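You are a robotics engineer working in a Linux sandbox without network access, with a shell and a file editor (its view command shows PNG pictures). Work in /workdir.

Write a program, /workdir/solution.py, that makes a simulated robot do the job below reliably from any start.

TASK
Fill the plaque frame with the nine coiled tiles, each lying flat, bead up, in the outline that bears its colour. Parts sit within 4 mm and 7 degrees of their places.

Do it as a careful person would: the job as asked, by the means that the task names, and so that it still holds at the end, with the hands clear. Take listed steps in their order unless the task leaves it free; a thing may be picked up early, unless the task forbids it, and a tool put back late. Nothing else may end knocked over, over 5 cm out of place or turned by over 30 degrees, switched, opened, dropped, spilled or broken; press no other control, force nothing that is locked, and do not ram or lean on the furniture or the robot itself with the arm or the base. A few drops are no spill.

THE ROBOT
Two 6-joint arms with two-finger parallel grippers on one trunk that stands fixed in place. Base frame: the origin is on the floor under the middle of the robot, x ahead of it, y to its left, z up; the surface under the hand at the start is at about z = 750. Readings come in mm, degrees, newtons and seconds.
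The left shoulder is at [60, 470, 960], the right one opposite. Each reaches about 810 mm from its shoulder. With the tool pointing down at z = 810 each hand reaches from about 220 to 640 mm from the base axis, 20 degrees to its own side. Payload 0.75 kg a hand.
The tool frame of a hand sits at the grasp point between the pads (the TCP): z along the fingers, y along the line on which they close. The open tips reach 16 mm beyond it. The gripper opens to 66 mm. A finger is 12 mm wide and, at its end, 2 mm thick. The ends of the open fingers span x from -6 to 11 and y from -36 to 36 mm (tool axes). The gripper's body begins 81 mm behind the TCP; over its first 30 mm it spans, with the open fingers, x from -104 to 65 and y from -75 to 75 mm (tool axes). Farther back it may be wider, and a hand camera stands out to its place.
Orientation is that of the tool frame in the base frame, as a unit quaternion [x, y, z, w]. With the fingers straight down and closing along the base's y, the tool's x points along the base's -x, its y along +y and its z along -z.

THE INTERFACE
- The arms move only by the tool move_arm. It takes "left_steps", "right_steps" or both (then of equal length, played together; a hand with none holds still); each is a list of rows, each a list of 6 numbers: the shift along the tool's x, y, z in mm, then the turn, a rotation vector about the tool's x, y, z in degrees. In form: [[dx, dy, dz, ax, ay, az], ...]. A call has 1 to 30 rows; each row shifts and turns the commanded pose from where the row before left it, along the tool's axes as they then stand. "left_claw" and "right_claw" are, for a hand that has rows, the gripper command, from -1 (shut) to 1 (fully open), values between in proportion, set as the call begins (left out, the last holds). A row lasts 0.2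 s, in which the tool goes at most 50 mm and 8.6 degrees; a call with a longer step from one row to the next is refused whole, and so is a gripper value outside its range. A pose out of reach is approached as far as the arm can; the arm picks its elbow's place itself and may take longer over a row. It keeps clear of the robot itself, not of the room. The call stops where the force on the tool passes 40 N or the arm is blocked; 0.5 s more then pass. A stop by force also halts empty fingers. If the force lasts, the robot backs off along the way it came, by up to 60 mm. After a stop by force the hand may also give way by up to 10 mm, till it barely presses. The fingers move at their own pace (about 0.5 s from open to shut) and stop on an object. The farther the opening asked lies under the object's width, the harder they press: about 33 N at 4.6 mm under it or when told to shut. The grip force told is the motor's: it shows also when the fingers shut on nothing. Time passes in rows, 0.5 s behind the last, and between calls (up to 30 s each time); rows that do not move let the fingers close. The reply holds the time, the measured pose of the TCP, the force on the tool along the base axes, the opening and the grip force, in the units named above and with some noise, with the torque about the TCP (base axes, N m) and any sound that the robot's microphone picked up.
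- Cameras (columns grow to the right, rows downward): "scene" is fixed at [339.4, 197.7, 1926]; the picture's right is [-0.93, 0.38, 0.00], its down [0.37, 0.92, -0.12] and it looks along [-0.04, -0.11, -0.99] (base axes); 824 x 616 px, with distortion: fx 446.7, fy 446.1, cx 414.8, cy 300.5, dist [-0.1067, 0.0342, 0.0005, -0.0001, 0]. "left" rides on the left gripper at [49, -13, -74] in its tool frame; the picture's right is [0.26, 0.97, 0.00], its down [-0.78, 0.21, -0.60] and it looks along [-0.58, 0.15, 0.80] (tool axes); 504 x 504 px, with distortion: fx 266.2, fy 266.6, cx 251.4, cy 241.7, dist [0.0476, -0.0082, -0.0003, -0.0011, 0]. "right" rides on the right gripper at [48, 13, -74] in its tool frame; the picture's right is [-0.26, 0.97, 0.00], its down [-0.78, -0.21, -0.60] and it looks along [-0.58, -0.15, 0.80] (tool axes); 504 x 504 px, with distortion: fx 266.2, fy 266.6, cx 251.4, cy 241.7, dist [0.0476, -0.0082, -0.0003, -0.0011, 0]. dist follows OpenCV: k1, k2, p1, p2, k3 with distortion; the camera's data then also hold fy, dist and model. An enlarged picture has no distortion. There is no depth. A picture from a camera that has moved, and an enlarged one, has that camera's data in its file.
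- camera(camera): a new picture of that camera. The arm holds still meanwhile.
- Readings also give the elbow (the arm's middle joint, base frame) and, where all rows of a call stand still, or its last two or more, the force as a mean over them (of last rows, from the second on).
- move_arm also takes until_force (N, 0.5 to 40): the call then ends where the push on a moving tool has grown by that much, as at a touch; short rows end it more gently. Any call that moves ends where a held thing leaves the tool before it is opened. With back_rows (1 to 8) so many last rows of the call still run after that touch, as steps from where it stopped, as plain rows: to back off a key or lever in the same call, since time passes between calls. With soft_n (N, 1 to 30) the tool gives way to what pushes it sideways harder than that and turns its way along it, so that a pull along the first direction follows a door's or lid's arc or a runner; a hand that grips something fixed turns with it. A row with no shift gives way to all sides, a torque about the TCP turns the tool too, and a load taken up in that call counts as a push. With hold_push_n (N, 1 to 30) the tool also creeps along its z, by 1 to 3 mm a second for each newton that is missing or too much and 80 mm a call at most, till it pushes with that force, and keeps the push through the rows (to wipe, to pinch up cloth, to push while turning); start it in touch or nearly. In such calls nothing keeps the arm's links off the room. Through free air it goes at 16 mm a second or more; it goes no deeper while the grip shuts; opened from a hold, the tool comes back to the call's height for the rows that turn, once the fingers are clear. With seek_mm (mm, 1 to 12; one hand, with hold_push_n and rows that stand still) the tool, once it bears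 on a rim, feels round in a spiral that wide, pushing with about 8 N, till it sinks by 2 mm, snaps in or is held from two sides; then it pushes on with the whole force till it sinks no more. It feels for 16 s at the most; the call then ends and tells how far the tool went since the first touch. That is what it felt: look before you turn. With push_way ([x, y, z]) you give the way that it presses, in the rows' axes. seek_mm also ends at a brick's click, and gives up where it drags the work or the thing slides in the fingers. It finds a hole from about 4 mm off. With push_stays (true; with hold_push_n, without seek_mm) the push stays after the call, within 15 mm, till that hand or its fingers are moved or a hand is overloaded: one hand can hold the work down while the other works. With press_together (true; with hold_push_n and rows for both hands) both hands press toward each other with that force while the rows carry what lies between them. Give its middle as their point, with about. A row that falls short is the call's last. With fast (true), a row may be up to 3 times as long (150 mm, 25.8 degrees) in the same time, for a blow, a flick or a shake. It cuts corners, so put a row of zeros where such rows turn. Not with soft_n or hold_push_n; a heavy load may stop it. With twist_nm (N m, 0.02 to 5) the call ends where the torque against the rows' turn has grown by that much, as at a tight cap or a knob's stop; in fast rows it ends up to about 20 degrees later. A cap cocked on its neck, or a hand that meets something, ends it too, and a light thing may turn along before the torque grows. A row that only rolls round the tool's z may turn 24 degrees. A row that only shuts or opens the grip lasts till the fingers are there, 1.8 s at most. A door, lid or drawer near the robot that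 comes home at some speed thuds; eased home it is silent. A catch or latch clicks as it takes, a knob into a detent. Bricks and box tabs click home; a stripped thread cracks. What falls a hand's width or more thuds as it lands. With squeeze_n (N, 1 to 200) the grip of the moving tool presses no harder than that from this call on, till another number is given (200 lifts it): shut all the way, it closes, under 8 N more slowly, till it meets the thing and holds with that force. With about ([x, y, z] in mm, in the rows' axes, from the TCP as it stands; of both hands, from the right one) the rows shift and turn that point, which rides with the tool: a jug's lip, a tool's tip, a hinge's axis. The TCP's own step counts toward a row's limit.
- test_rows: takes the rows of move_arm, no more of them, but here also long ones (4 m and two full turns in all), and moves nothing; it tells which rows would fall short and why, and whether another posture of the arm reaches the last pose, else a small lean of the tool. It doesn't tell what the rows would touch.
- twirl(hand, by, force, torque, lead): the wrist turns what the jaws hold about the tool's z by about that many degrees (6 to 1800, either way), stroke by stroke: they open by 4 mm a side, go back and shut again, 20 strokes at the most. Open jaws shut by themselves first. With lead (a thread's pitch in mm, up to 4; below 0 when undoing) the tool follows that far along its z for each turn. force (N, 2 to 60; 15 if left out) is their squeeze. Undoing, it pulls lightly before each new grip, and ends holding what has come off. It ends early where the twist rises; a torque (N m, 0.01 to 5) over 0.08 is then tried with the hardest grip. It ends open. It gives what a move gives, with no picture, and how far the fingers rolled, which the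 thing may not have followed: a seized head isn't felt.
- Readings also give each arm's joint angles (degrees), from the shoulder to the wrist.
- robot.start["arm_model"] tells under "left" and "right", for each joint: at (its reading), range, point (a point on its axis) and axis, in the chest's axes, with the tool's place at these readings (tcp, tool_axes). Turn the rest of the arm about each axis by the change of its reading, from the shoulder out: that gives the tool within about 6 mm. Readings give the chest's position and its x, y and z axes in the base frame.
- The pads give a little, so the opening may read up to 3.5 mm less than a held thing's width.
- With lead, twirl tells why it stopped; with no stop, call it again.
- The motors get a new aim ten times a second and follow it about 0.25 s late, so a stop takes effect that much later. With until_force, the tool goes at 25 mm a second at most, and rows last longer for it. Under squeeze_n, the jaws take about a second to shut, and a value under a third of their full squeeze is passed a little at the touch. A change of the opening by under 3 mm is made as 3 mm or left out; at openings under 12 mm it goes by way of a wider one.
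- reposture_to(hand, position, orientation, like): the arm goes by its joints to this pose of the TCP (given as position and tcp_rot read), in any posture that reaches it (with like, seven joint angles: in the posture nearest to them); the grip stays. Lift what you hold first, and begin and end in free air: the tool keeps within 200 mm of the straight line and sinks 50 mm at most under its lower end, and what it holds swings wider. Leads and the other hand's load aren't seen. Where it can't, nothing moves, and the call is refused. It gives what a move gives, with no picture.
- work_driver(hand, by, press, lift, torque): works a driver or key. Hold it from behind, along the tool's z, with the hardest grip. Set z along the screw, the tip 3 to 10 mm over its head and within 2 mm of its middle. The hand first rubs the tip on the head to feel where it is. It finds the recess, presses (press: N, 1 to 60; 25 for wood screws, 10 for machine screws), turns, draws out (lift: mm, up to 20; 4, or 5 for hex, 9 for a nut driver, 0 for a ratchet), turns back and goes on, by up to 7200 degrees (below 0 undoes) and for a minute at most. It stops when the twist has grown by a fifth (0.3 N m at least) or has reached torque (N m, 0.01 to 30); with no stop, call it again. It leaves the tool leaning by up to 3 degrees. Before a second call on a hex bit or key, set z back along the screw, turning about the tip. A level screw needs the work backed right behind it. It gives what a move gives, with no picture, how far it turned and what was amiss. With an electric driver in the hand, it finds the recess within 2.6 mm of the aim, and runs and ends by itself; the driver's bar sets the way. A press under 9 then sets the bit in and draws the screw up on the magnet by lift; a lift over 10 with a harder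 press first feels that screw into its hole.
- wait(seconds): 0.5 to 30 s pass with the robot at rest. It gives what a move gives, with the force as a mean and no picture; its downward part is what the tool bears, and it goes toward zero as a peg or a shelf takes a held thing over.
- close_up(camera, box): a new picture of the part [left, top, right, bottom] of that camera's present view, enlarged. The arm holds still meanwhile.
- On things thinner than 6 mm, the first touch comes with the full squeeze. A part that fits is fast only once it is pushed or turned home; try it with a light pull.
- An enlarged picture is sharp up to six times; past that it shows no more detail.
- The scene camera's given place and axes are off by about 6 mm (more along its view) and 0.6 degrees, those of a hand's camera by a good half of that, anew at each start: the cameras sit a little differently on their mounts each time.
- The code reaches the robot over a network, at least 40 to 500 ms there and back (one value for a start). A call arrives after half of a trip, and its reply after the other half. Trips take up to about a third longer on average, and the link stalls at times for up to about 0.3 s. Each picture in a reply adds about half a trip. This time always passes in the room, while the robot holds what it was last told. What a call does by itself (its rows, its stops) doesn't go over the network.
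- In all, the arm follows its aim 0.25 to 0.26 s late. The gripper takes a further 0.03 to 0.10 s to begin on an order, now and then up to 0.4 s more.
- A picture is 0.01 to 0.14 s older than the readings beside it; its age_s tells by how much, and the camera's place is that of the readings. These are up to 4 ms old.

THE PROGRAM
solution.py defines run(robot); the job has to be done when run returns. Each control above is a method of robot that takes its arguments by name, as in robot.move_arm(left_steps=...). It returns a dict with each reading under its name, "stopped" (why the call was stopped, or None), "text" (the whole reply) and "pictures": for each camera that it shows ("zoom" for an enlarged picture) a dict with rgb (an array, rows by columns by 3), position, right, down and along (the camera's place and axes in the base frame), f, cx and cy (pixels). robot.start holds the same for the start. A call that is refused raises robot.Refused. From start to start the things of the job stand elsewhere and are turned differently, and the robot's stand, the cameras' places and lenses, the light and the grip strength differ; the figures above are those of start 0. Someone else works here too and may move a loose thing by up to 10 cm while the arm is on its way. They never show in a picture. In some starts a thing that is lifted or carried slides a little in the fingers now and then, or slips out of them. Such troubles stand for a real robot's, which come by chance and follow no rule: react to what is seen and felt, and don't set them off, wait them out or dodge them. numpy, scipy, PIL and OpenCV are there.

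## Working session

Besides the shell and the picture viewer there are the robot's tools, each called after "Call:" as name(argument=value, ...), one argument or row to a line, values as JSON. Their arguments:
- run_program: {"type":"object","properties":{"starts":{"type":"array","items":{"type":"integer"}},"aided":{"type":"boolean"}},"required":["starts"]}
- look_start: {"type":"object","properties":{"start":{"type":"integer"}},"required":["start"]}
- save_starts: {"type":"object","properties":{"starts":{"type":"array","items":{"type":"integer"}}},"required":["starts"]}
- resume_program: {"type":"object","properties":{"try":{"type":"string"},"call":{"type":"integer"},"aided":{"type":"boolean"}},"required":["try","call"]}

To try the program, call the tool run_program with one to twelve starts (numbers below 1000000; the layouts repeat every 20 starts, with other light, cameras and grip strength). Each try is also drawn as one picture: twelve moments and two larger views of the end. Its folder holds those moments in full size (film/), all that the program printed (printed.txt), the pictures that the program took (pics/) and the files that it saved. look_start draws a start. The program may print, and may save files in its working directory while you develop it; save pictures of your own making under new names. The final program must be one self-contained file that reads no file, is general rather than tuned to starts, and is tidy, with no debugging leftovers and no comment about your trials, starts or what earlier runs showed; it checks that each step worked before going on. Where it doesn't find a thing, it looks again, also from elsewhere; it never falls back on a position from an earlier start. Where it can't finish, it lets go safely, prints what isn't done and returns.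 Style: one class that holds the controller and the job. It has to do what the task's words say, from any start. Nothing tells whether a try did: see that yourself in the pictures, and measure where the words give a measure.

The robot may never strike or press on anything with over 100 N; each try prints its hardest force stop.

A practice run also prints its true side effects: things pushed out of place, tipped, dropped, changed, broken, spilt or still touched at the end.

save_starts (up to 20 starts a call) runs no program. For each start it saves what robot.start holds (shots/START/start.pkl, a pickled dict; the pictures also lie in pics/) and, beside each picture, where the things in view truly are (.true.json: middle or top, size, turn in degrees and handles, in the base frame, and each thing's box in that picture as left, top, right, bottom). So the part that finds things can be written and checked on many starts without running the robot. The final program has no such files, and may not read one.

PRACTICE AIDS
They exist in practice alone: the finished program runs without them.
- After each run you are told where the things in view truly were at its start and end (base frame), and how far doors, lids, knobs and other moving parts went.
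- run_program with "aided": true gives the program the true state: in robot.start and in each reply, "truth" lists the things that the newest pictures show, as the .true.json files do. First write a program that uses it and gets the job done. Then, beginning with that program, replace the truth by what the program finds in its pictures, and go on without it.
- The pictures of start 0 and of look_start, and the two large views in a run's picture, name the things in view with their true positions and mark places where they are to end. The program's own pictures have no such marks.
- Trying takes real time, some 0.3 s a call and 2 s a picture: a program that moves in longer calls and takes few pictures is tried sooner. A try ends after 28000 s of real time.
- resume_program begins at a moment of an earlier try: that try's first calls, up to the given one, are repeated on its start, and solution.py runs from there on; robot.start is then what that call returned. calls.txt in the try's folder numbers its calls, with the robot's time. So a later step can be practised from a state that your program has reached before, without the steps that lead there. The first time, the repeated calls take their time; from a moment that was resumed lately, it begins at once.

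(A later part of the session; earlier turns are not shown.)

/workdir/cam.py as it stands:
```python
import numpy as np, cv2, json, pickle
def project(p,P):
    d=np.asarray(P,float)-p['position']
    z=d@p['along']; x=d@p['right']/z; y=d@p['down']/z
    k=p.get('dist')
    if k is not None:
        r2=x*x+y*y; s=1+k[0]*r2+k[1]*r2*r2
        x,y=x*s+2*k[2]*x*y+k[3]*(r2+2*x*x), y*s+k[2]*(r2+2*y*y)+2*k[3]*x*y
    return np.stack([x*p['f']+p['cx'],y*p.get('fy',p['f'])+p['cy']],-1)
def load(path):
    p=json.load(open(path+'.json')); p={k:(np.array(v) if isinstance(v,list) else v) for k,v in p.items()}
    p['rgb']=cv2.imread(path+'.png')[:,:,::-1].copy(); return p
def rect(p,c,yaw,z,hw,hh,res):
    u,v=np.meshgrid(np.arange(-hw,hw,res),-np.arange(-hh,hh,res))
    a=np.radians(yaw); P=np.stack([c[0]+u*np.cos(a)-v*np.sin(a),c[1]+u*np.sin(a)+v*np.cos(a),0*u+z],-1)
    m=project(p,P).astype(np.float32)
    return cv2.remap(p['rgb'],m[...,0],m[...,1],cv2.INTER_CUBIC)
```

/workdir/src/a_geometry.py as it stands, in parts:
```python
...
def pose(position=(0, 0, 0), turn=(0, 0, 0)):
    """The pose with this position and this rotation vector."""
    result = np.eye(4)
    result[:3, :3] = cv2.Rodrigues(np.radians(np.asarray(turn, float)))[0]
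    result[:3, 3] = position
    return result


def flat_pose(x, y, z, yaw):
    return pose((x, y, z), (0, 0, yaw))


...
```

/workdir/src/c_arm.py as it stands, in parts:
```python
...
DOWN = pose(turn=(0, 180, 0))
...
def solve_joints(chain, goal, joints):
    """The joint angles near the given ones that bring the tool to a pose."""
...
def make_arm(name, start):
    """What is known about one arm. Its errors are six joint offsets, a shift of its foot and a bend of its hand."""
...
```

```bash
cd /workdir && cat src/d_job.py
```

```text
# ---------------------------------------------------------------- the job

ORDER = ("pink", "green", "beige", "brown", "white", "purple", "yellow", "blue", "red")
TRAVEL_Z = 868.0
WIDE = 38.0                           # the opening with which the fingers pass the bead
LOOSE = (20, 20, 6, 8, 8, 15)         # doubts about a pose: that of a tile on the table,
FLAT = (20, 20, 0.2, 0.1, 0.1, 15)    # and that of a thing known to lie flat
GOOD_FIT = 0.62
SLOP = 1.4


class Setback(Exception):
    """A step has failed, and the robot has to look again."""


class PlaqueFiller:
    """Finds the plaque and the tiles, and sets the tiles in one by one under the hand cameras' eyes."""

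    def __init__(self, robot):
        self.robot = robot
        self.arms = [make_arm(name, robot.start) for name in ("left", "right")]
        self.scene = make_view(robot.start["pictures"]["scene"])
        self.scene_shift = np.eye(4)
        self.plaque = self.rim_look = self.dot_hues = None
        self.places = {}              # the tiles whose poses are known
        self.laid = {}                # those of them that lie in their outlines, in the plaque's axes
        self.note(robot.start)

    def run(self):
        for arm in self.arms:
            self.find_fingers(arm, self.robot.start["pictures"][arm.name])
            self.synchronize(arm)
        setbacks = dict.fromkeys(ORDER, 0)
        self.survey()
        for _ in range(60):
            todo = [colour for colour in self.unfinished() if colour in self.places and setbacks[colour] < 8]
            if self.plaque is None or not todo:
                break
            setbacks[todo[0]] += 1
            try:
                self.bring(todo[0])
            except Setback as setback:
                print(f"The {todo[0]} tile: {setback}.")
                self.recover()
            self.check()
        self.park()
        left_over = self.unfinished()
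        print(f"Not in place: {', '.join(left_over)}." if left_over else "All nine tiles lie in their outlines.")

    # ------------------------------------------------------------ moving

    def note(self, reply):
        for arm in self.arms:
            angles = np.array(reply[f"{arm.name}_joint angles"])[JOINTS]
            arm.joints = solve_joints(arm.chain, read_pose(reply, arm.name), angles)
            arm.tool, arm.opening = true_tool(arm), reply[f"{arm.name}_grip_width"]

    def follow(self, arm, poses, opening=None):
        """Commands the arm through poses in the terms of its readings."""
        grip = {} if opening is None else {f"{arm.name}_claw": 2 * opening / FULL_OPENING - 1}
        for first in range(0, len(poses), 30):
            part = poses[first:first + 30]
            reply = self.robot.move_arm(**{f"{arm.name}_steps": rows_through([arm.command, *part])}, **grip)
            self.note(reply)
            arm.command = part[-1]
            if reply["stopped"] or "short" in reply["text"]:
                arm.command = read_pose(reply, arm.name)
                raise Setback(f"the arm was stopped ({reply['stopped']})")
        if arm.held and arm.opening < 6:
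            raise Setback("it slipped out of the fingers")

    def synchronize(self, arm):
        """Gives the arm a known commanded pose, since the rows only tell changes of it."""
        goal = raised(forward(arm.chain, arm.joints)[0], 10)
        try:
            self.note(self.robot.reposture_to(
                hand=arm.name, position=goal[:3, 3].tolist(), like=np.insert(arm.joints, 2, 0).tolist(),
                orientation=Rotation.from_matrix(goal[:3, :3]).as_quat().tolist()))
            arm.command = goal
        except self.robot.Refused:
            pass

    def go(self, arm, *goals, opening=None):
        poses = [arm.command]
        for goal in goals:
            poses += route(arm.chain, poses[-1], as_read(arm, goal))
        self.follow(arm, poses[1:], opening)

    def shift(self, arm, change):
        self.follow(arm, route(arm.chain, arm.command, moved(arm.command, change)))

    def grip(self, arm, opening):
        self.follow(arm, [arm.command] * 3, opening)

    def lift(self, arm, height):
        """Rises straight: the first row takes up the friction of the joints that turn back."""
        reach = np.linalg.norm((arm.tool[:3, 3] - arm.chain.points[1])[:2])
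        joints = solve_joints(arm.chain, arm.command, arm.joints) - (0, reach / 260, 0.6, 0, -0.5, 0)
        start = forward(arm.chain, joints)[0]
        self.follow(arm, [start, *route(arm.chain, start, raised(start, height), step=12)])

    def slanted(self, arm, goal, height):
        """A pose above the goal from which all joints keep turning one way, so that their friction stays the same."""
        way = flat_pose(0, 0, 0, bearing(arm.chain, goal[:3, 3]))
        return pose(apply(way, height * np.array([0.1, 0.25, 1.0]))) @ goal

    def travel(self, arm, goal, height, opening=None):
        """Goes over everything on the boards to a height above the goal."""
        over = self.slanted(arm, goal, max(TRAVEL_Z - goal[2, 3], height + 25))
        self.go(arm, over, self.slanted(arm, goal, height + 4), opening=opening)

    def miss(self, arm, goal, height):
        """The shift and the turn that bring a tile in the hand from where it is to a height over its goal."""
        tile = arm.held[1] if arm.held else pose(GRIP_POINT)
        return difference(self.slanted(arm, goal, height) @ tile, arm.tool @ tile)

    def steer(self, arm, goal, height, turn=False):
        """One step down the slant that makes up for where the arm has got to."""
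        change = difference(self.slanted(arm, goal, height), arm.tool)
        if not turn or np.linalg.norm(change[3:]) < 0.45:
            change = self.miss(arm, goal, height) * (1, 1, 1, 0, 0, 0)
        self.shift(arm, change)

    def touch_down(self, arm, goal, beyond):
        """Lowers the held tile until it is borne, and takes the press off it again."""
        change = self.miss(arm, raised(goal, -beyond), 0) * (1, 1, 1, 0, 0, 0)
        self.follow(arm, [moved(arm.command, change * share) for share in (0.3, 0.6, 0.85, 1)])
        self.shift(arm, np.array([0, 0, np.clip(arm.tool[2, 3] - goal[2, 3] + beyond, 0, 12), 0, 0, 0]))

    def rest(self, arm):
        self.go(arm, flat_pose(330, 520 * arm.side, 900, 0) @ DOWN)

    def park(self):
        for arm in self.arms:
            if abs(arm.tool[1, 3]) < 700 or arm.tool[2, 3] < 1000:
                self.go(arm, flat_pose(360, 470 * arm.side, 1050, 0) @ DOWN,
                        flat_pose(110, 765 * arm.side, 1050, 80 * arm.side) @ DOWN)

    def recover(self):
        for arm in self.arms:
            if arm.held and arm.opening > 6:
                self.put_aside(arm)
            if arm.held:
                self.places.pop(arm.held[0], None)
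                arm.held = None
            if arm.tool[2, 3] < TRAVEL_Z - 25:
                self.grip(arm, WIDE)
                self.lift(arm, TRAVEL_Z - arm.tool[2, 3])
            if arm.tool[2, 3] < 1000:
                self.synchronize(arm)
                self.rest(arm)

    # ------------------------------------------------------------ the scene camera

    def scene_view(self, picture):
        view = make_view(picture)
        return view._replace(camera=self.scene_shift @ view.camera)

    def overview(self):
        self.scene = self.scene_view(self.robot.camera(camera="scene")["pictures"]["scene"])
        return self.scene

    def zoom(self, centre, radius):
        """An enlarged picture of the table around the origin of a pose."""
        size = np.array(self.scene.rgb.shape[1::-1])
        ring = project(self.scene, pose(centre[:3, 3]), [(radius, 0, 0), (0, radius, 0), (-radius, 0, 0), (0, -radius, 0)])
        half = size * np.clip(np.linalg.norm(ring - ring.mean(0), axis=1).max() / size[1], 1 / 12, 1 / 2)
        middle = np.clip(ring.mean(0), half, size - half)
        box = np.r_[middle - half, middle + half].round().astype(int).tolist()
        return self.scene_view(self.robot.close_up(camera="scene", box=box)["pictures"]["zoom"])

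    def survey(self):
        """Looks for whatever is not found yet, with the arms out of the way."""
        self.park()
        if self.plaque is None:
            self.find_plaque()
        for radius in (190, 135):
            if self.plaque is not None and len(self.places) < len(TILES):
                self.find_tiles(radius)

    def find_plaque(self):
        for guess in bright_rectangles(self.overview(), 5):
            view = self.zoom(guess, 150)
            yaws = [half + yaw for half in (0, 180) for yaw in range(-10, 11, 2)]
            place = search_plaque(view, guess, [], 30, yaws)[0]
            for _ in range(2):
                fit = refine(view, place, [], edges=lambda frame, reach: paper_marks(view, frame, [], reach),
                             doubt=(20, 20, 15, 0.2, 0.2, 15))
                place = fit.pose
            if fit.score > 0.4:
                self.scene_shift = pose((0, 0, FLOOR_Z - place[2, 3]))
                self.plaque = levelled(place, FLOOR_Z)
                self.rim_look = rim_profiles(view, place, 0)[2]
                dots = grid(3, 3, 0.0, 1.0).reshape(-1, 3)
                self.dot_hues = {colour: hue_at(view, place @ home_of(tile), dots) for colour, tile in TILES.items()}
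                return

    def find_tiles(self, radius):
        """Goes over the table in enlarged pictures, outward from the plaque, until all tiles are found."""
        spacing = 1.25 * radius
        lattice = [flat_pose(x, y, BOARD_Z, 0) for x in np.arange(170 + spacing / 2, 640, spacing)
                   for y in np.arange(-540 + spacing / 2, 860, spacing)]
        for centre in sorted(lattice, key=lambda place: abs(place[0, 3] - self.plaque[0, 3]) + distance(place, self.plaque) / 4):
            if len(self.places) == len(TILES):
                return
            view = self.zoom(centre, radius)
            for matches in spot_tiles(view, centre[:2, 3], radius):
                self.identify(view, matches)

    def identify(self, view, matches):
        """Takes a patch of cord for the missing tile whose shape and colour it has, if there is one."""
        def likeness(colour, fit):
            hue = hue_at(view, fit.pose, cord_points(TILES[colour])[0])
            return fit.score - 0.15 * np.linalg.norm(hue - self.dot_hues[colour])

        likeliest = sorted(TILES, key=lambda colour: -likeness(colour, matches[colour]))[:4]
        if any(distance(matches[likeliest[0]].pose, place) < 20 for place in self.places.values()):
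            return
        found = []
        for colour in (colour for colour in likeliest if colour not in self.places):
            for half in (0, 180):
                fit = fit_tile(view, TILES[colour], matches[colour].pose @ flat_pose(0, 0, 0, half), 8, 8, doubt=LOOSE)
                if fit.score > 0.7 and fit.support > 80:
                    found.append((likeness(colour, fit), colour, fit))
            if any(fit.score > 0.8 for *_, fit in found):
                break
        if found:
            _, colour, fit = max(found, key=lambda item: item[0])
            self.places[colour] = fit.pose

    def check(self):
        """Measures the plaque and the tiles in it from above, and looks for whatever is lost."""
        if not self.inspect():
            self.park()
            self.inspect()
        if len(self.places) < len(TILES):
            self.survey()

    def inspect(self):
        guess, laid = self.plaque, [(TILES[colour], local) for colour, local in self.laid.items()]
        for reach in (12, 120):
            if reach > 12:
                guess = search_plaque(self.zoom(guess, 220), guess, laid, reach, range(-40, 41, 3))[0]
            view = self.zoom(guess, 135)
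            place = search_plaque(view, guess, laid, 12, range(-4, 5))[0]

            def edges(frame, width):
                cover = [(tile, frame @ local) for tile, local in laid]
                return join_marks([paper_marks(view, frame, cover, width), rim_marks(view, frame, self.rim_look, width)])

            fit = refine(view, place, [], edges=edges, doubt=FLAT)
            if fit.score > 0.4:
                break
        else:
            return False
        self.plaque, complete = levelled(fit.pose, FLOOR_Z), True
        for tile, local in laid:
            found = fit_tile(view, tile, self.plaque @ local, 5, 4, doubt=FLAT)
            self.places[tile.colour], self.laid[tile.colour] = found.pose, levelled(inverse(self.plaque) @ found.pose, 0)
            if found.score < 0.5:
                self.forget(tile.colour)
                complete = False
        return complete

    def forget(self, colour):
        self.places.pop(colour, None)
        self.laid.pop(colour, None)

    def unfinished(self):
        def in_place(colour):
            miss = difference(self.laid[colour], home_of(TILES[colour]))
            return np.hypot(*miss[:2]) < 3.3 and abs(miss[5]) < 5
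        return [colour for colour in ORDER if colour not in self.laid or not in_place(colour)]

    # ------------------------------------------------------------ the hand cameras

    def find_fingers(self, arm, picture):
        """Learns where the camera sits on the hand from where it sees the fingertips."""
        view = make_view(picture)
        shift, score = find_fingertips(view, view.camera @ inverse(arm.mount), arm.opening)
        if score > 0.45:
            arm.eye = pose(-shift) @ arm.mount

    def look(self, arm):
        view = make_view(self.robot.camera(camera=arm.name)["pictures"][arm.name])
        arm.joints = solve_joints(arm.chain, view.camera @ inverse(arm.mount), arm.joints)
        arm.tool = true_tool(arm)
        return view._replace(camera=arm.tool @ arm.eye, hand=(inverse(arm.eye), arm.opening))

    def see_tile(self, arm, colour, guess, reach):
        """The pose of a tile that lies under the open hand."""
        fit = fit_tile(self.look(arm), TILES[colour], guess, reach, 12)
        if fit.score < GOOD_FIT or fit.support < 40:
            self.forget(colour)
            raise Setback("it is not where it was")
        return fit.pose

    def see_held(self, arm, view):
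        """Brings up to date how the tile sits in the fingers."""
        colour, local = arm.held
        view = view._replace(camera=inverse(squash(arm)) @ view.camera)
        fit = fit_tile(view, TILES[colour], arm.tool @ local, 5, 16, doubt=(3, 3, 1.5, 3, 3, 10))
        if fit.score < GOOD_FIT:
            raise Setback("it does not sit in the fingers as it should")
        arm.held = colour, inverse(arm.tool) @ fit.pose

    def see_plaque(self, arm, view, guess, reach):
        """The plaque's pose, by its printed lines and the tiles in it."""
        held = [(TILES[arm.held[0]], squash(arm) @ arm.tool @ arm.held[1])] if arm.held else []
        laid = [(TILES[colour], local) for colour, local in self.laid.items()]

        def edges(frame, width):
            return paper_marks(view, frame, held + [(tile, frame @ local) for tile, local in laid], width)

        place = search_plaque(view, guess, laid, reach, range(-6, 7, 2), held)[0] if reach else guess
        fit = refine(view, place, laid, held, edges, guess, (20, 20, 6, 3, 3, 10) if reach else (1, 1, 1, 0.5, 0.5, 0.5))
        if fit.score < 0.5 or fit.support < 15:
            raise Setback("the plaque is not where it was")
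        return fit.pose

    # ------------------------------------------------------------ planning

    def reachable(self, arm, tools):
        poses = [arm.command]
        for tool in tools:
            over = raised(tool, TRAVEL_Z - tool[2, 3])
            for goal in (over, tool, over):
                poses += route(arm.chain, poses[-1], as_read(arm, goal), step=300, turn=70)
        return "short" not in self.robot.test_rows(**{f"{arm.name}_steps": rows_through(poses[:31])})["text"]

    def options(self, colour):
        """Ways to move a tile on, the best first, as (cost, arm, grasp, spot); with no spot it goes to its outline."""
        tile = TILES[colour]
        takes = [strain(arm, self.places[colour] @ GRASPS) for arm in self.arms]
        seats = [strain(arm, self.plaque @ home_of(tile) @ GRASPS) + blindness(tile) for arm in self.arms]
        options = [(cost, arm, grasp, None) for arm, take, seat in zip(self.arms, takes, seats)
                   for cost, grasp in zip(take + seat, GRASPS)]
        if min(option[0] for option in options) > 12:
            for spot, roughness in self.relay_spots(colour):
                stops = [strain(arm, spot @ GRASPS) for arm in self.arms]
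                onward = min((stop + seat).min() for stop, seat in zip(stops, seats))
                for arm, take, stop in zip(self.arms, takes, stops):
                    best = (take + stop).argmin()
                    options.append((take[best] + stop[best] + onward + roughness + 10, arm, GRASPS[best], spot))
        return sorted((option for option in options if option[0] < HOPELESS), key=lambda option: option[0])

    def relay_spots(self, colour):
        others = [place for other, place in self.places.items() if other != colour]
        points, roughness = clear_spots(self.overview(), self.plaque, others)
        stretch = np.max([np.linalg.norm((points - arm.chain.points[1])[:, :2], axis=1) for arm in self.arms], 0)
        best = np.argsort(roughness + (np.maximum(stretch - 530, 0) / 22) ** 2)[:8]
        return [(flat_pose(*points[index], yaw), roughness[index]) for index in best for yaw in range(0, 360, 20)]

    def plan(self, colour):
        for _, arm, grasp, spot in self.options(colour)[:25]:
            goal = self.plaque @ home_of(TILES[colour]) if spot is None else spot
            if self.reachable(arm, [self.places[colour] @ grasp, goal @ grasp]):
                return arm, grasp, spot
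        raise Setback("no hand can bring it to its outline")

    # ------------------------------------------------------------ handling tiles

    def bring(self, colour):
        arm, grasp, spot = self.plan(colour)
        if arm.tool[2, 3] > 1000:
            self.go(arm, flat_pose(360, 470 * arm.side, 1000, 0) @ DOWN)
        self.pick(arm, colour, grasp)
        if spot is None:
            self.seat(arm, colour)
        else:
            self.set_down(arm, spot)
        self.rest(arm)

    def pick(self, arm, colour, grasp):
        known = place = self.places[colour]
        for _ in range(6):
            self.travel(arm, place @ grasp, 45, WIDE)
            place = learn_errors(arm, self.see_tile(arm, colour, place, 40), known, (3, 3, 5, 4, 4, 1.5))
            miss = self.miss(arm, place @ grasp, 45)
            if np.hypot(*miss[:2]) > 8 or np.linalg.norm(miss[3:]) > 6:
                continue
            self.steer(arm, place @ grasp, 30, turn=True)
            self.steer(arm, place @ grasp, 17)
            place = self.see_tile(arm, colour, place, 6)
            self.steer(arm, place @ grasp, 8)
            self.steer(arm, place @ grasp, 0)
            local = inverse(arm.tool) @ place
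            if (np.abs(apply(local, BEAD) - GRIP_POINT) < (2.5, 3.5, 2.5)).all():
                break
            self.lift(arm, 50)
        else:
            raise Setback("the fingers did not get to its bead")
        self.laid.pop(colour, None)
        self.grip(arm, 0)
        if not 9 < arm.opening < 19:
            self.forget(colour)
            raise Setback("the fingers did not close on its bead")
        local[1, 3] -= apply(local, BEAD)[1]
        arm.held = colour, local
        self.lift(arm, TRAVEL_Z - 12 - arm.tool[2, 3])

    def seat(self, arm, colour):
        tile, plaque = TILES[colour], self.plaque
        seat = roomiest_seat(tile, self.laid)

        def goal():
            return raised(plaque @ seat @ inverse(arm.held[1]), RIM)

        def measure(reach):
            view = self.look(arm)
            self.see_held(arm, view)
            return self.see_plaque(arm, view, plaque, reach)

        self.travel(arm, goal(), 35)
        plaque = learn_errors(arm, measure(35), self.plaque, (2, 2, 1.5, 0.5, 0.5, 0.7))
        for _ in range(8):
            self.steer(arm, goal(), 22, turn=True)
            self.steer(arm, goal(), 11)
            plaque = measure(0)
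            self.steer(arm, goal(), 6)
            self.steer(arm, goal(), 1.5)
            miss = self.miss(arm, goal(), 1.5)
            if np.hypot(*miss[:2]) < SLOP and abs(miss[5]) < 1.2:
                self.touch_down(arm, raised(goal(), -RIM), 2.5)
                plaque = measure(0)
                local = inverse(plaque) @ arm.tool @ arm.held[1]
                if outline(tile, local)[:, 2].max() < 4.5:
                    self.let_go(arm, self.plaque @ levelled(local, 0))
                    self.laid[colour] = levelled(local, 0)
                    return
            self.lift(arm, goal()[2, 3] + 40 - arm.tool[2, 3])
            self.travel(arm, goal(), 35)
        raise Setback("it does not go in")

    def set_down(self, arm, spot):
        self.travel(arm, spot @ inverse(arm.held[1]), 35)
        self.see_held(arm, self.look(arm))
        goal = spot @ inverse(arm.held[1])
        for height in (15, 5):
            self.steer(arm, goal, height, turn=height > 10)
        self.touch_down(arm, goal, BOARD_Z - TABLE_Z + 2)
        colour = arm.held[0]
        self.let_go(arm, levelled(arm.tool @ arm.held[1], BOARD_Z))
        self.rest(arm)
        fit = fit_tile(self.zoom(spot, 0), TILES[colour], self.places[colour], 25, 12, doubt=LOOSE)
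        self.places[colour] = fit.pose
        if fit.score < 0.5:
            self.forget(colour)

    def let_go(self, arm, place):
        self.places[arm.held[0]], arm.held = place, None
        self.grip(arm, WIDE)
        self.lift(arm, TRAVEL_Z - 12 - arm.tool[2, 3])

    def put_aside(self, arm):
        colour = arm.held[0]
        self.lift(arm, max(TRAVEL_Z - 12 - arm.tool[2, 3], 5))
        self.synchronize(arm)
        self.set_down(arm, levelled(self.places[colour], BOARD_Z))


def run(robot):
    PlaqueFiller(robot).run()
```

```bash
cd /workdir && cat src/z_debug.py && cat brief.sh && cat ds.py && cat lib.py
```

```text
import pickle, time, traceback
np.set_printoptions(precision=2,suppress=True,linewidth=200)
LOGF=open('debug.txt','w'); REC=[]
def dbg(*a): print(*a,file=LOGF,flush=True)
def six(T): return np.r_[T[:3,3],turn_of(T@flat_pose(0,0,0,-yaw_of(T)))[:2],yaw_of(T)]
class Spy:
    def __init__(s,r): s.r=r; s.start=r.start; s.Refused=r.Refused; s.n=0; s.last=r.start
    def __getattr__(s,k):
        def f(**kw):
            s.n+=1; r=getattr(s.r,k)(**kw); s.last=r
            if k in('move_arm','reposture_to') and (r['stopped'] or not r['text'].startswith('clock') or 'sound' in r['text'] or 'hear' in r['text']): dbg('!!',s.n,k,r['stopped'],[l for l in r['text'].split('\n') if not l.startswith(('left_','right_','chest'))])
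            if k=='test_rows' and 'short' in r['text']: dbg('  test',r['text'][:150].replace('\n',' '))
            if k=='camera' and kw['camera']!='scene' and 'truth' in r:
                c=np.array(r['pictures'][kw['camera']]['position']); ts=[t for t in r['truth'] if t['name']=='coiled tile']
                if ts: t=min(ts,key=lambda t:np.linalg.norm(t['centre']-c-85*np.array(r['pictures'][kw['camera']]['along']))); dbg('  true',t['centre'],t['yaw'],t['tilt'],t['foot_top_z'])
            return r
        return f
def spy(name,show):
    f=globals()[name]
    def g(*a,**k):
        t=time.time(); r=f(*a,**k); show(a,k,r,time.time()-t); return r
    globals()[name]=g
def small(v): return (SPY.n,v.camera,v.lens,v.hand)
DEPTH=[0]
def _fit(a,k,r,t):
    dbg('  #%d fit_tile %s score %.2f sup %.0f'%(SPY.n,a[1].colour,r.score,r.support),six(r.pose),'moved',difference(r.pose,a[2])); REC.append(('tile',small(a[0]),a[1].colour,a[2],a[3:],k,tuple(r)))
spy('fit_tile',_fit)
def _ref(a,k,r,t):
    if len(a[2])!=1 or len(a)>4 or 'edges' in k:
        dbg('  #%d plaque score %.2f sup %.0f'%(SPY.n,r.score,r.support),six(r.pose),'moved',difference(r.pose,a[5] if len(a)>5 else a[1]))
        REC.append(('plaque',small(a[0]),[(t.colour,l) for t,l in a[2]],a[1],[(t.colour,l) for t,l in a[3]] if len(a)>3 else [],a[5:],tuple(r)))
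spy('refine',_ref)
spy('search_plaque',lambda a,k,r,t: dbg('  search_plaque %.2f'%r[1],difference(r[0],a[1])))
spy('find_fingertips',lambda a,k,r,t: dbg('  tips',r))
spy('learn_errors',lambda a,k,r,t: (dbg('  learn',a[0].name,'miss',difference(a[2],a[1]),'->',difference(a[2],r),'E',a[0].errors.round(1)),REC.append(('learn',a[0].name,a[0].joints,inverse(a[0].tool@a[0].eye)@r,a[2],a[3],a[0].eye))))
spy('roomiest_seat',lambda a,k,r,t: dbg('  seat',a[0].colour,difference(r,home_of(a[0]))[[0,1,5]],'room %.2f'%room(a[0],r,a[1])))
class Debug(PlaqueFiller):
    def plan(s,colour):
        r=PlaqueFiller.plan(s,colour); dbg('#%d PLAN'%SPY.n,colour,r[0].name,'take',to_stance(r[0].chain,s.places[colour]@r[1]).round(),'put',to_stance(r[0].chain,(s.plaque@home_of(TILES[colour]) if r[2] is None else r[2])@r[1]).round(),'relay' if r[2] is not None else ''); return r
    def steer(s,arm,goal,height,turn=False):
        PlaqueFiller.steer(s,arm,goal,height,turn); dbg('   steer',height,-s.miss(arm,goal,height)); REC.append(('steer',arm.name,height,solve_joints(arm.chain,arm.command,arm.joints),arm.joints,SPY.last['clock'],s.miss(arm,goal,height)))
    def touch_down(s,arm,goal,beyond):
        PlaqueFiller.touch_down(s,arm,goal,beyond); dbg('   touch',-s.miss(arm,goal,0),SPY.last[arm.name+'_contact_force'])
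    def grip(s,arm,opening):
        T=arm.tool; PlaqueFiller.grip(s,arm,opening); dbg('   grip',opening,arm.opening,difference(arm.tool,T))
    def see_held(s,arm,view):
        PlaqueFiller.see_held(s,arm,view); dbg('   held bead',apply(arm.held[1],(0,0,16.5)))
    def see_plaque(s,arm,view,guess,reach):
        P=PlaqueFiller.see_plaque(s,arm,view,guess,reach)
        if arm.held:
            t=TILES[arm.held[0]]; L=inverse(P)@arm.tool@arm.held[1]; z=outline(t,L)[:,2]
            if z.min()<12: dbg('   DOWN',t.colour,difference(L,home_of(t))[[0,1,5]],'z',z.round(1),'room %.2f'%room(t,levelled(L,0),s.laid))
        return P
    def check(s):
        PlaqueFiller.check(s); dbg('#%d LAID'%SPY.n,{c:difference(l,home_of(TILES[c]))[[0,1,5]].round(1).tolist() for c,l in s.laid.items()})
    def recover(s):
        dbg('#%d SETBACK'%SPY.n,traceback.format_exc().strip().split('\n')[-1]); PlaqueFiller.recover(s)
def run(robot):
    global SPY
    SPY=Spy(robot); job=Debug(SPY); t=time.time()
    try: MAIN(job)
    finally:
        dbg('time',time.time()-t); pickle.dump(REC,open('rec.pkl','wb'))
def MAIN(job): job.run()
#!/bin/bash
grep -E "PLAN|DOWN|SETBACK|!!|seat |test " $1/debug.txt | sed 's/  */ /g; s/<run_path>.Setback://' | cut -c1-130
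grep LAID $1/debug.txt | tail -1; tail -1 $1/debug.txt
from lib import *
import cam,re
def looks(run):
    """(n, view, colour, guess, held?, old fit, plaque record or None)"""
    REC=pickle.load(open(f'runs/{run}/rec.pkl','rb'))
    fs=sorted([f for f in glob.glob(f'runs/{run}/pics/*.png') if re.search('_(left|right)',f) and '/000_' not in f],key=lambda f:int(f.split('/')[-1].split('_')[0]))
    ns=sorted({r[1][0] for r in REC if r[0] in('tile','held','plaque') and r[1][3] is not None})
    assert len(ns)==len(fs),(len(ns),len(fs))
    F=dict(zip(ns,fs))
    for r in REC:
        if r[0] in('tile','held','plaque') and r[1][3] is not None:
            n,camera,lens,hand=r[1]; yield n,View(cam.load(F[n][:-4])['rgb'].astype(np.float32),camera,lens,hand),r
import glob,pickle,json,time
exec(''.join(open(f).read() for f in sorted(glob.glob('/workdir/src/[a-y]_*.py'))))
np.set_printoptions(precision=2,suppress=True,linewidth=200)
TRUTH=['brown','yellow','green','blue','red','white','beige','purple','pink']
def truth(s):
    th=json.load(open(f'/workdir/shots/{s%20}/pics/000_scene.true.json'))['things']; out={}
    for c,t in zip(TRUTH,[t for t in th if t['name']=='coiled tile']):
        k=TILES[c].corners; out[c]=(flat_pose(*t['centre'][:2],t['centre'][2]-12,t['yaw'])@pose((*-(k.max(0)+k.min(0))/2,0)),t['tilt'])
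    t=[t for t in th if t['name']=='plaque frame'][0]; out['plaque']=(flat_pose(*t['centre'][:2],FLOOR_Z,t['yaw']),0)
    return out
def quat_pose(r,h):
    T=np.eye(4); T[:3,:3]=Rotation.from_quat(r[h+'_tcp_rot']).as_matrix(); T[:3,3]=r[h+'_position']; return T
def draw(view,items,k=1):
    im=cv2.resize(view.rgb.astype(np.uint8)[:,:,::-1],None,fx=k,fy=k,interpolation=cv2.INTER_CUBIC).copy()
    for tile,T in items:
        a=np.linspace(0,6.283,20)
        for P in (at_height(tile.corners,CORD_Z),at_height(tile.corners,0.),np.c_[4.8*np.cos(a),4.8*np.sin(a),0*a+HEIGHT]):
            u=(project(view,T,P)+.5)*k-.5
            cv2.polylines(im,[np.rint(u*16).astype(np.int32)],True,(255,255,0),1,cv2.LINE_AA,4)
    return im
```

View /workdir/start0/pics/000_scene.png

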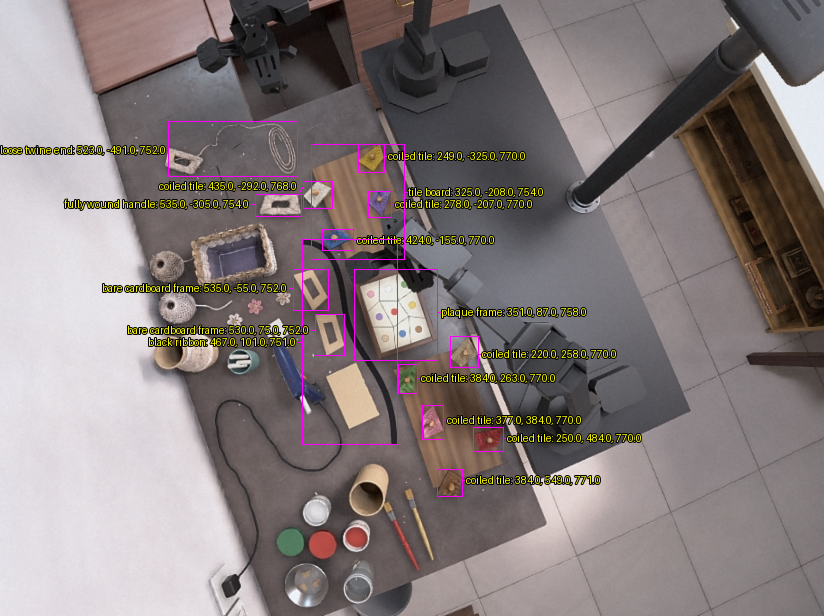

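```bash
cd /workdir && ls runs | tail -8 && ls runs/017_start10 && ./brief.sh runs/017_start10 | head -90; cat t14.py
```

```text
011_start0
012_start0
013_start0
014_start0
015_start0
016_start0
017_start0
017_start10
calls.txt
debug.txt
film
film.png
pics
printed.txt
rec.pkl
solution.py
#11 PLAN pink left take [395. 487. 782. -6. -9. 149.] put [377. 121. 784. 5. -6. -92.] 
 seat pink [ 0.52 0.53 -0. ] room 0.72
#27 SETBACK  it does not sit in the fingers as it should
#44 PLAN pink left take [396. 488. 783. -7. -8. 147.] put [377. 121. 784. 5. -6. -92.] 
 seat pink [ 0.52 0.53 -0. ] room 0.72
#59 SETBACK  it does not sit in the fingers as it should
#76 PLAN pink left take [398. 488. 783. -7. -8. 147.] put [377. 121. 784. 5. -6. -92.] 
 seat pink [ 0.52 0.53 -0. ] room 0.72
 DOWN pink [ 1.41 2.56 -0.4 ] z [8.6 7.8 8.3 9.1] room -1.60
#108 SETBACK  it does not sit in the fingers as it should
#125 PLAN pink left take [399. 486. 783. -7. -8. 147.] put [377. 121. 784. 5. -6. -92.] 
 seat pink [ 0.52 0.53 -0. ] room 0.72
#140 SETBACK  it does not sit in the fingers as it should
#157 PLAN pink left take [401. 486. 783. -7. -8. 146.] put [377. 121. 784. 5. -6. -92.] 
 seat pink [ 0.52 0.53 -0. ] room 0.72
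#169 SETBACK  it does not sit in the fingers as it should
#186 PLAN pink left take [404. 484. 783. -7. -8. 145.] put [377. 121. 784. 5. -6. -92.] 
 seat pink [ 0.52 0.53 -0. ] room 0.72
 DOWN pink [ 1.69 2.62 -0.33] z [8.6 8. 8.6 9.1] room -1.60
#213 SETBACK  it does not sit in the fingers as it should
#230 PLAN pink left take [408. 482. 783. -7. -8. 146.] put [377. 121. 784. 5. -6. -92.] 
 seat pink [ 0.52 0.53 -0. ] room 0.72
#245 SETBACK  it does not sit in the fingers as it should
#262 PLAN pink left take [408. 480. 783. -7. -8. 145.] put [377. 121. 784. 5. -6. -92.] 
 seat pink [ 0.52 0.53 -0. ] room 0.72
#289 SETBACK  it does not sit in the fingers as it should
#306 PLAN green left take [376. 360. 783. 2. 1. 115.] put [289. 124. 785. -0. -0. -3.] 
 seat green [ 0.44 -0.41 0. ] room 0.81
 DOWN green [ 0.67 0.5 -0.51] z [2.2 2.8 2.5 1.6] room 0.47
#332 PLAN beige left take [241. 415. 781. 11. 8. -35.] put [377. 250. 784. -13. -8. 155.] 
 seat beige [-0.48 0.51 -0. ] room 0.74
 DOWN beige [1.62 0.79 0.71] z [0.9 1.4 0.8 0.4] room -0.01
#358 PLAN brown left take [249. 549. 784. 5. 5. -71.] put [290. 247. 784. 8. 0. -46.] 
 seat brown [-0.56 -0.39 -0. ] room 0.69
 DOWN brown [-0.08 0.61 -0.43] z [0.7 1.1 1.1 0.4] room 0.98
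#385 PLAN white right take [ 411. -154. 785. 14. -26. -14.] put [330. 123. 785. 22. -19. -15.] 
 seat white [ 0.6 0.75 -0.13] room 0.62
 DOWN white [-0.23 1.52 -0.21] z [-0.1 -0.7 0.6 1.1] room 1.23
#412 PLAN purple left take [277. -34. 783. -1. -2. 137.] put [377. 189. 785. 0. 0. 132.] 
 seat purple [0.95 0.29 0.21] room 0.49
 DOWN purple [ 2.25 -0.77 1.34] z [-0.1 -1. -0.9 -0.5] room 0.38
#437 PLAN yellow right take [ 251. -218. 786. -0. -0. -51.] put [273. 2. 785. 0. -0. -16.] relay
#459 PLAN yellow left take [275. 2. 786. -0. 0. 66.] put [285. 182. 785. -0. -0. -38.] 
 seat yellow [ 0.27 -0.53 -0. ] room 0.72
#478 SETBACK  it does not sit in the fingers as it should
#496 PLAN yellow left take [277. -2. 786. -0. 0. 27.] put [284. 182. 785. -0. 0. -78.] 
 seat yellow [ 0.53 -0.48 -0. ] room 0.77
 DOWN yellow [ 1.57 1.04 -0.83] z [2.3 2.6 2. 1.9] room 0.33
#520 PLAN blue left take [429. 27. 785. -1. -13. 38.] put [332. 249. 785. -14. -17. -1.] 
 seat blue [-0.49 1.11 -0.01] room 0.76
 DOWN blue [ 1.28 2.87 -0.34] z [-0.5 1.5 0.3 -1.3] room -1.31
#544 PLAN red left take [ 257. 635. 784. 1. 0. -128.] put [ 333. 186. 785. -0. 0. -134.] 
 seat red [ 0.73 -0.15 0.68] room 0.04
 DOWN red [ 5.53 -0.24 -0.51] z [2. 2.6 4.3 3.7] room -4.54
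#570 PLAN purple left take [375. 179. 784. 6. -5. -86.] put [375. 184. 784. 6. -5. -87.] 
 seat purple [ 1.08 0.13 -0.01] room 0.48
 DOWN purple [2.64 1.73 0.91] z [-0.4 -0.1 0.2 0.2] room -0.83
#593 LAID {'green': [0.9, 0.3, 0.4], 'beige': [1.9, 0.7, -0.0], 'brown': [-0.4, 0.4, 0.1], 'white': [0.8, -0.8, 0.4], 'yellow': [2.0, 0.0, 0.6], 'blue': [0.8, 1.5, 0.3], 'red': [1.5, -0.4, -0.8], 'purple': [1.8, 0.7, 0.0]}
time 1118.3996496200562
import re,sys,numpy as np
np.set_printoptions(precision=1,suppress=True,linewidth=200)
num=lambda s:np.array([float(x) for x in re.findall(r'-?\d+\.?\d*',s)])
for run in sys.argv[1:]:
    last=None
    for l in open(f'runs/{run}/debug.txt'):
        if 'PLAN' in l:
            w=l.split(); c,arm=w[2],w[3]; put=num(l.split('put')[1]); d=put[:2]-(60,470 if arm=='left' else -470); R=np.linalg.norm(d); d/=R; M=np.array([[d[0],d[1],0],[-d[1],d[0],0],[0,0,1]]); seq=[]
        if re.match(r' +steer (11|6|1.5) ',l): seq.append(M@num(l.split('[')[1])[:3])
        if l.strip().startswith('touch') and len(seq)>=3:
            t=M@num(l.split('[')[1])[:3]; print(c,arm,round(R),*seq[-3:],'touch',t,'drift',t-seq[-1]); seq=[]
```

```bash
cd /workdir && python3 t14.py 016_start0 017_start0 017_start10; cat t15.py; sed -n '/PLAN beige/,/PLAN brown/p' runs/017_start10/debug.txt | sed 's/  */ /g' | cut -c1-170
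```

```text
green left 512 [-1.  -0.6 -0.4] [-0.2 -1.1 -0.2] [-0.3 -0.2  0.3] touch [-0.5  0.1  1. ] drift [-0.2  0.3  0.7]
beige left 475 [-0.4 -1.  -0.4] [-0.4  1.7 -1.2] [-0.2  0.1  0.7] touch [-0.1  0.1  0.6] drift [ 0.1  0.  -0.1]
pink left 566 [-0.6 -1.   0.7] [-0.1  0.2  0.4] [0.1 1.3 0.9] touch [-0.   1.2 -0.2] drift [-0.1 -0.  -1.1]
pink left 566 [-1.  -0.3  1.1] [ 0.1 -1.3 -0.4] [-0.8 -0.4  0.4] touch [ 0.6  0.1 -0.1] drift [ 1.4  0.4 -0.5]
green left 512 [-0.9  0.5 -0.5] [ 0.1 -0.2  0.4] [ 0.8 -0.2  0.6] touch [ 0.4 -0.6  2.3] drift [-0.4 -0.4  1.7]
beige left 475 [ 1.  -0.1  0.2] [-1.1  0.7  0.1] [-0.1  0.4 -0.5] touch [ 0.3  0.1 -0.3] drift [ 0.5 -0.4  0.2]
brown left 408 [-0.5 -0.6  0. ] [-0.3 -0.1 -0.1] [ 0.6 -0.4 -0.6] touch [-0.7 -0.4 -0.1] drift [-1.2  0.1  0.6]
white right 558 [-2.6 -0.4 -3.1] [ 0.   0.7 -0.1] [ 0.9 -0.1  1.9] touch [ 2.3 -1.5 -0.6] drift [ 1.5 -1.4 -2.6]
green left 511 [-0.1  0.9  0.8] [-0.5 -1.1  0.7] [ 0.1  0.1 -1.2] touch [1.2 0.3 1.6] drift [1.1 0.3 2.8]
white left 532 [ 1.  -0.6  0.1] [-1.7 -0.1 -1. ] [-1.2  0.4  0.6] touch [-0.9  0.2 -0.6] drift [ 0.2 -0.3 -1.2]
purple right 635 [-2.   2.   3.4] [1.2 0.9 7.5] [0.7 0.6 1.7] touch [1.6 0.8 5.1] drift [0.9 0.1 3.4]
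purple right 635 [-0.7  0.6  2.8] [-1.4  0.6  0.1] [-0.8  1.   2.1] touch [1.1 1.  0.5] drift [ 1.9  0.1 -1.7]
purple right 635 [-0.7 -1.5 -1.1] [-0.4 -0.3 -0.7] [0.7 0.9 3.6] touch [-0.5  1.9  0.4] drift [-1.2  1.  -3.3]
pink left 471 [ 0.1  0.3 -0.9] [-1.  -0.5  0.7] [-0.8  0.3  0.2] touch [0.8 0.8 8. ] drift [1.7 0.5 7.8]
pink left 471 [-1.8 -0.1 -0.9] [-2.2  0.7 -0.6] [-0.9  0.8 -0.2] touch [ 1.5  3.4 -0. ] drift [2.4 2.5 0.2]
pink left 471 [-0.  -0.7  0.7] [-0.9 -0.8  0.1] [-0.8  0.2  0.3] touch [1.  0.7 8.2] drift [1.7 0.6 7.9]
pink left 471 [-0.4 -0.1 -0.6] [-1.3  0.7  0.4] [-1.1  0.7  0.6] touch [1.3 1.  9.1] drift [2.4 0.3 8.5]
green left 415 [0.1 0.9 0.1] [-0.1 -0.9  0. ] [-0.7 -0.1  0. ] touch [0.8 0.5 0.9] drift [1.5 0.7 0.9]
beige left 386 [-0.3  0.9  0.5] [-1.1  0.7 -0.2] [-0.7 -0.3 -0.3] touch [ 1.1 -0.4  1. ] drift [ 1.8 -0.1  1.3]
brown left 320 [ 0.4 -0.1 -0.2] [-0.9  0.  -0.5] [-0.7 -0.1 -0.1] touch [ 0.3 -0.   0.2] drift [1.  0.  0.3]
white right 652 [-0.6 -0.5 -0.1] [3.1 1.3 4.3] [-0.5  0.8 -1.9] touch [0.6 0.7 1.3] drift [ 1.1 -0.1  3.2]
purple left 424 [ 0.4  0.3 -0.1] [0.6 1.7 0.2] [-0.3 -0.5  0.4] touch [ 0.  -0.4 -0.9] drift [ 0.3  0.1 -1.3]
yellow left 365 [-0.3  0.2 -0.2] [-0.9 -0.6  0.3] [-0.6 -0.4 -0.5] touch [ 0.3 -0.2 -0.3] drift [0.9 0.1 0.2]
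yellow left 365 [-0.5 -0.  -0.6] [-1.2  0.7  0.8] [-0.4 -0.9  0. ] touch [0.3 1.3 2.2] drift [0.6 2.2 2.2]
blue left 350 [-0.4  1.3  0.1] [-0.4 -0.4  0.3] [-0.1  0.4 -0.9] touch [ 1.9 -0.5 -0.1] drift [ 1.9 -0.8  0.8]
red left 394 [-0.1 -0.2  0.7] [-0.3  0.9  0.7] [-0.5  0.2 -0.2] touch [ 0.4 -0.8  3. ] drift [ 0.9 -1.1  3.2]
purple left 425 [-0.  -0.8 -0.4] [-0.6 -0.3  0.2] [-0.6 -0.4  0.2] touch [ 1.1 -0.4 -0.1] drift [ 1.7 -0.  -0.3]
from lib import *
import sys
REC=pickle.load(open(f'runs/{sys.argv[1]}/rec.pkl','rb'))
S=[r for r in REC if r[0]=='steer']; k=0
for i,r in enumerate(S):
    if r[2]==22 and i+3<len(S) and S[i+3][2]==1.5:
        k+=1
        if k not in eval(sys.argv[2]): continue
        print('---',r[1])
        for j in range(4):
            s=S[i+j]; print(s[2],'t %.1f'%(s[5]-S[i+j-1][5]),'lag',(s[3]-s[4]),'dcmd',(s[3]-S[i+j-1][3]) if j else '')
#332 PLAN beige left take [241. 415. 781. 11. 8. -35.] put [377. 250. 784. -13. -8. 155.] 
 true [271.0, 421.0, 770.0] 98.0 0 [758.0, 783.0]
 #334 fit_tile beige score 0.74 sup 130 [265.35 418.09 757.5 0.96 -1.18 98.93] moved [26.35 0.04 2.92 2.17 0.47 1.07]
 learn left miss [-26.35 -0.04 -2.92 -2.17 -0.47 -1.07] -> [-26.35 -0.04 -2.92 -2.17 -0.47 -1.07] E [-0. -0.5 0.2 -0.3 0.1 -0.7 -2.6 -3. -3.6 -0.2 0.1 0. ]
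 true [271.0, 421.0, 770.0] 98.0 0 [758.0, 783.0]
 #336 fit_tile beige score 0.76 sup 104 [265.09 417.96 759.43 -0.11 -0.16 98.53] moved [-0.26 -0.13 1.92 -1.07 1.02 -0.41]
 learn left miss [-26.09 0.09 -4.85 -1.12 -1.49 -0.64] -> [-26.09 0.09 -4.85 -1.12 -1.49 -0.64] E [-0. -0.5 0.2 -0.3 0.1 -0.7 -2.6 -3. -3.6 -0.2 0.1 0. ]
 steer 30 [0.32 1.29 0.25 0.46 0.06 0.09]
 steer 17 [ 0.71 -0.89 0.46 0.16 0.09 -0.26]
 true [271.0, 421.0, 770.0] 98.0 0 [758.0, 783.0]
 #339 fit_tile beige score 0.87 sup 113 [265.51 415.47 756.89 -0.93 0.73 98.66] moved [ 0.42 -2.49 -2.54 -0.82 0.89 0.13]
 steer 8 [-0.49 -0.55 0.14 0.92 -0.66 -0.27]
 steer 0 [ 0.06 -0.07 -0.54 0.91 -0.66 -0.28]
 grip 0 10.6 [-0.09 -0.2 -0.4 0.16 -0.22 0.12]
 seat beige [-0.48 0.51 -0. ] room 0.74
 true [388.0, 253.0, 816.0] -85.0 1 [803.0, 829.0]
 #345 fit_tile beige score 0.83 sup 58 [388.08 252.44 803.67 0.25 0.89 -85.16] moved [-0.72 -0.25 0.12 -0.15 0.48 4.43]
 held bead [2.44 0.6 9.67]
 search_plaque 0.33 [ 0.01 -1.2 0. 0. 0. -2. ]
 #345 plaque score 0.79 sup 135 [332.44 186.16 758.22 -0.57 0.15 -89.82] moved [-0.65 -0.34 0.22 -0.57 0.15 -0.06]
 learn left miss [ 0.65 0.34 -0.22 0.57 -0.15 0.06] -> [ 0.45 -0.05 0.14 0.3 -0.06 0.03] E [ 0.1 -0.4 0.4 -0.5 -0.1 -0.5 -1.9 -2.9 -2.8 -0.1 -0.1 0. ]
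 steer 22 [-0.3 0.63 0.22 -0.13 -0.06 -0.29]
 steer 11 [ 0.31 0.94 0.48 -0.35 0.09 -0.08]
 true [382.0, 248.0, 789.0] -90.0 1 [775.0, 802.0]
 #348 fit_tile beige score 0.84 sup 58 [382. 247.16 776.7 -0.71 0.6 -89.8 ] moved [-0.05 -0. 0.03 -0.1 0.44 0.03]
 held bead [2.46 0.52 9.65]
 #348 plaque score 0.83 sup 73 [332.59 186.65 757.74 -0.3 0.09 -89.83] moved [-0.05 0.09 -0.12 -0. 0.03 -0.04]
 steer 6 [-0.5 1.2 -0.22 -0.44 0.49 -0.11]
 steer 1.5 [-0.76 0.11 -0.31 -0.32 0.69 -0.13]
 touch [ 0.66 -0.94 0.97 -0.58 0.41 -0.53] [-3.3, 1.5, 7.8]
 true [380.0, 245.0, 771.0] -89.0 0 [758.0, 783.0]
 #353 fit_tile beige score 0.83 sup 58 [380.04 244.02 758.28 -0.63 0.84 -89.1 ] moved [-0.08 0.28 -0.12 0.22 0.4 1.19]
 held bead [2.24 0.39 9.71]
 #353 plaque score 0.84 sup 57 [332.7 186.56 757.82 -0.3 0.11 -89.8 ] moved [ 0.11 -0.08 0.07 0. 0.02 0.03]
 DOWN beige [1.62 0.79 0.71] z [0.9 1.4 0.8 0.4] room -0.01
 grip 38.0 38.4 [ 0.45 1.31 -0.08 0.14 -0.07 -0.04]
 search_plaque 0.90 [-1.2 -0.01 0. 0. 0. 0. ]
 #357 plaque score 0.78 sup 341 [333.13 186.48 758.05 -0.01 0.09 -89.77] moved [ 1.24 -0.02 0.05 -0.01 0.09 -0.01]
 #357 fit_tile green score 0.88 sup 128 [288.85 125.18 758. 0. -0. -90.04] moved [ 0. -0. -0. 0. -0. 0.]
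 #357 fit_tile beige score 0.84 sup 150 [380.28 243.84 757.99 0. -0.01 -89.56] moved [-0.16 -0.11 -0.01 0. -0.01 -0.5 ]
#357 LAID {'green': [0.6, 1.1, -0.3], 'beige': [1.7, 0.6, 0.2]}
#358 PLAN brown left take [249. 549. 784. 5. 5. -71.] put [290. 247. 784. 8. 0. -46.] 
```

```bash
cd /workdir && sed -n '332,358p' runs/017_start10/calls.txt | cut -c1-220
```

```text
332 654.9 s test_rows
333 657.9 s move_arm
334 658.2 s camera
335 660.5 s move_arm
336 660.9 s camera
337 662.6 s move_arm
338 663.6 s move_arm
339 664.1 s camera
340 665.7 s move_arm
341 667.0 s move_arm
342 668.6 s move_arm
343 671.2 s move_arm
344 677.7 s move_arm
345 678.1 s camera
346 680.1 s move_arm
347 681.1 s move_arm
348 681.6 s camera
349 683.2 s move_arm
350 684.4 s move_arm
351 686.0 s move_arm
352 687.1 s move_arm
353 687.5 s camera
354 690.2 s move_arm
355 692.6 s move_arm
356 697.3 s move_arm
357 697.7 s close_up
358 699.1 s test_rows
```

```bash
cd /workdir && python3 t15.py 017_start10 "(8,9,10,11,14,16)"; cat > t16.py <<'E'
from lib import *
st=pickle.load(open('shots/10/start.pkl','rb')); arm=make_arm('left',st); print(arm.chain.points.round(), arm.chain.tool[:3,3])
for R in (320,400,500,560):
  for lean in (0,):
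    T=flat_pose(60+R*.707,470-R*.707,793,-45)@DOWN; j=solve_joints(arm.chain,T,np.array([45,30,80,0,70,0.]))
    for rad in (0,.1,.2,.3,-.2):
        d=np.array([-rad*.707,rad*.707,-1])*10
        print(R,rad,(solve_joints(arm.chain,pose(d)@T,j)-j)[[1,2,4]],end=' | ')
    print()
E
python3 t16.py
```

```text
--- left
22 t 9.9 lag [ 0.22 -0.13  0.23 -0.38 -0.43  0.5 ] dcmd 
11 t 1.1 lag [ 0.21 -0.15  0.2  -0.38 -0.28  0.49] dcmd [ 0.39  1.63  0.53 -0.19 -2.11  0.73]
6 t 2.4 lag [ 0.28 -0.21  0.2  -0.39 -0.32  0.58] dcmd [ 0.3   0.6   0.42 -0.08 -0.98  0.46]
1.5 t 1.1 lag [ 0.27 -0.15  0.05 -0.39 -0.22  0.55] dcmd [ 0.19  0.67 -0.02 -0.05 -0.63  0.29]
--- right
22 t 10.3 lag [-0.19 -0.37 -1.13  0.3  -0.29 -0.17] dcmd 
11 t 1.0 lag [-0.06 -0.28 -1.3  -0.03 -0.24  0.02] dcmd [-0.35  1.44 -1.23  0.17 -0.28 -0.39]
6 t 2.3 lag [-0.08 -0.4  -0.58 -0.17 -0.09  0.16] dcmd [-0.    0.16  0.56 -0.14 -0.7   0.21]
1.5 t 1.1 lag [-0.14 -0.7  -0.29 -0.32 -0.32  0.32] dcmd [-0.22 -0.25  2.26 -0.3  -2.01  0.32]
--- left
22 t 9.9 lag [ 0.2  -0.13  0.11 -0.08 -0.82  0.12] dcmd 
11 t 1.3 lag [ 0.19 -0.07 -0.02  0.03 -0.51  0.22] dcmd [ 0.44  1.25  0.53  0.04 -1.79  0.37]
6 t 2.4 lag [ 0.24 -0.21  0.2   0.04 -0.59  0.26] dcmd [ 0.07  0.42  0.43  0.02 -0.84  0.03]
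1.5 t 1.1 lag [ 0.18 -0.12  0.12  0.03 -0.6   0.2 ] dcmd [ 0.37  0.41  0.41  0.02 -0.83  0.34]
--- left
22 t 11.3 lag [-0.03  0.04  0.14  0.41 -0.69 -0.17] dcmd 
11 t 1.1 lag [ 0.01  0.05  0.05  0.42 -0.61 -0.15] dcmd [ 0.32  1.54  0.33  0.05 -1.88  0.24]
6 t 2.8 lag [ 0.05  0.15 -0.04  0.28 -0.51 -0.01] dcmd [ 0.24  0.74  0.4   0.03 -1.15  0.2 ]
1.5 t 1.1 lag [-0.07  0.08 -0.08  0.43 -0.52 -0.24] dcmd [ 0.09  0.75  0.01  0.02 -0.76  0.05]
--- left
22 t 12.1 lag [-0.03 -0.18 -0.1   0.27 -0.21 -0.54] dcmd 
11 t 1.1 lag [-0.1  -0.12 -0.03  0.4  -0.42 -0.26] dcmd [ 0.47  1.41  0.29  0.07 -1.71  0.37]
6 t 3.8 lag [-0.05 -0.2   0.07  0.28 -0.37 -0.13] dcmd [ 0.03  0.37  0.51  0.04 -0.88 -0.03]
1.5 t 1.1 lag [-0.06 -0.2   0.02  0.41 -0.39 -0.23] dcmd [ 0.29  0.65  0.18  0.04 -0.84  0.23]
[[  60.  470.  912.]
 [  60.  470.  960.]
 [ 123.  360. 1238.]
 [ 222.  188. 1259.]
 [ 271.  101. 1269.]
 [ 270.  103. 1164.]] [ 269.72  103.95 1069.5 ]
320 0 [ 1.68  0.19 -1.88] | 320 0.1 [ 1.56  0.42 -1.98] | 320 0.2 [ 1.44  0.64 -2.08] | 320 0.3 [ 1.32  0.86 -2.18] | 320 -0.2 [ 1.92 -0.25 -1.67] | 
400 0 [ 1.34  0.18 -1.52] | 400 0.1 [ 1.21  0.43 -1.64] | 400 0.2 [ 1.08  0.68 -1.76] | 400 0.3 [ 0.95  0.93 -1.88] | 400 -0.2 [ 1.6  -0.33 -1.27] | 
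500 0 [ 1.05  0.19 -1.24] | 500 0.1 [ 0.88  0.52 -1.4 ] | 500 0.2 [ 0.71  0.85 -1.57] | 500 0.3 [ 0.54  1.19 -1.73] | 500 -0.2 [ 1.39 -0.49 -0.91] | 
560 0 [ 0.9   0.25 -1.15] | 560 0.1 [ 0.65  0.74 -1.39] | 560 0.2 [ 0.4   1.23 -1.64] | 560 0.3 [ 0.16  1.72 -1.88] | 560 -0.2 [ 1.4  -0.76 -0.65] | 
```

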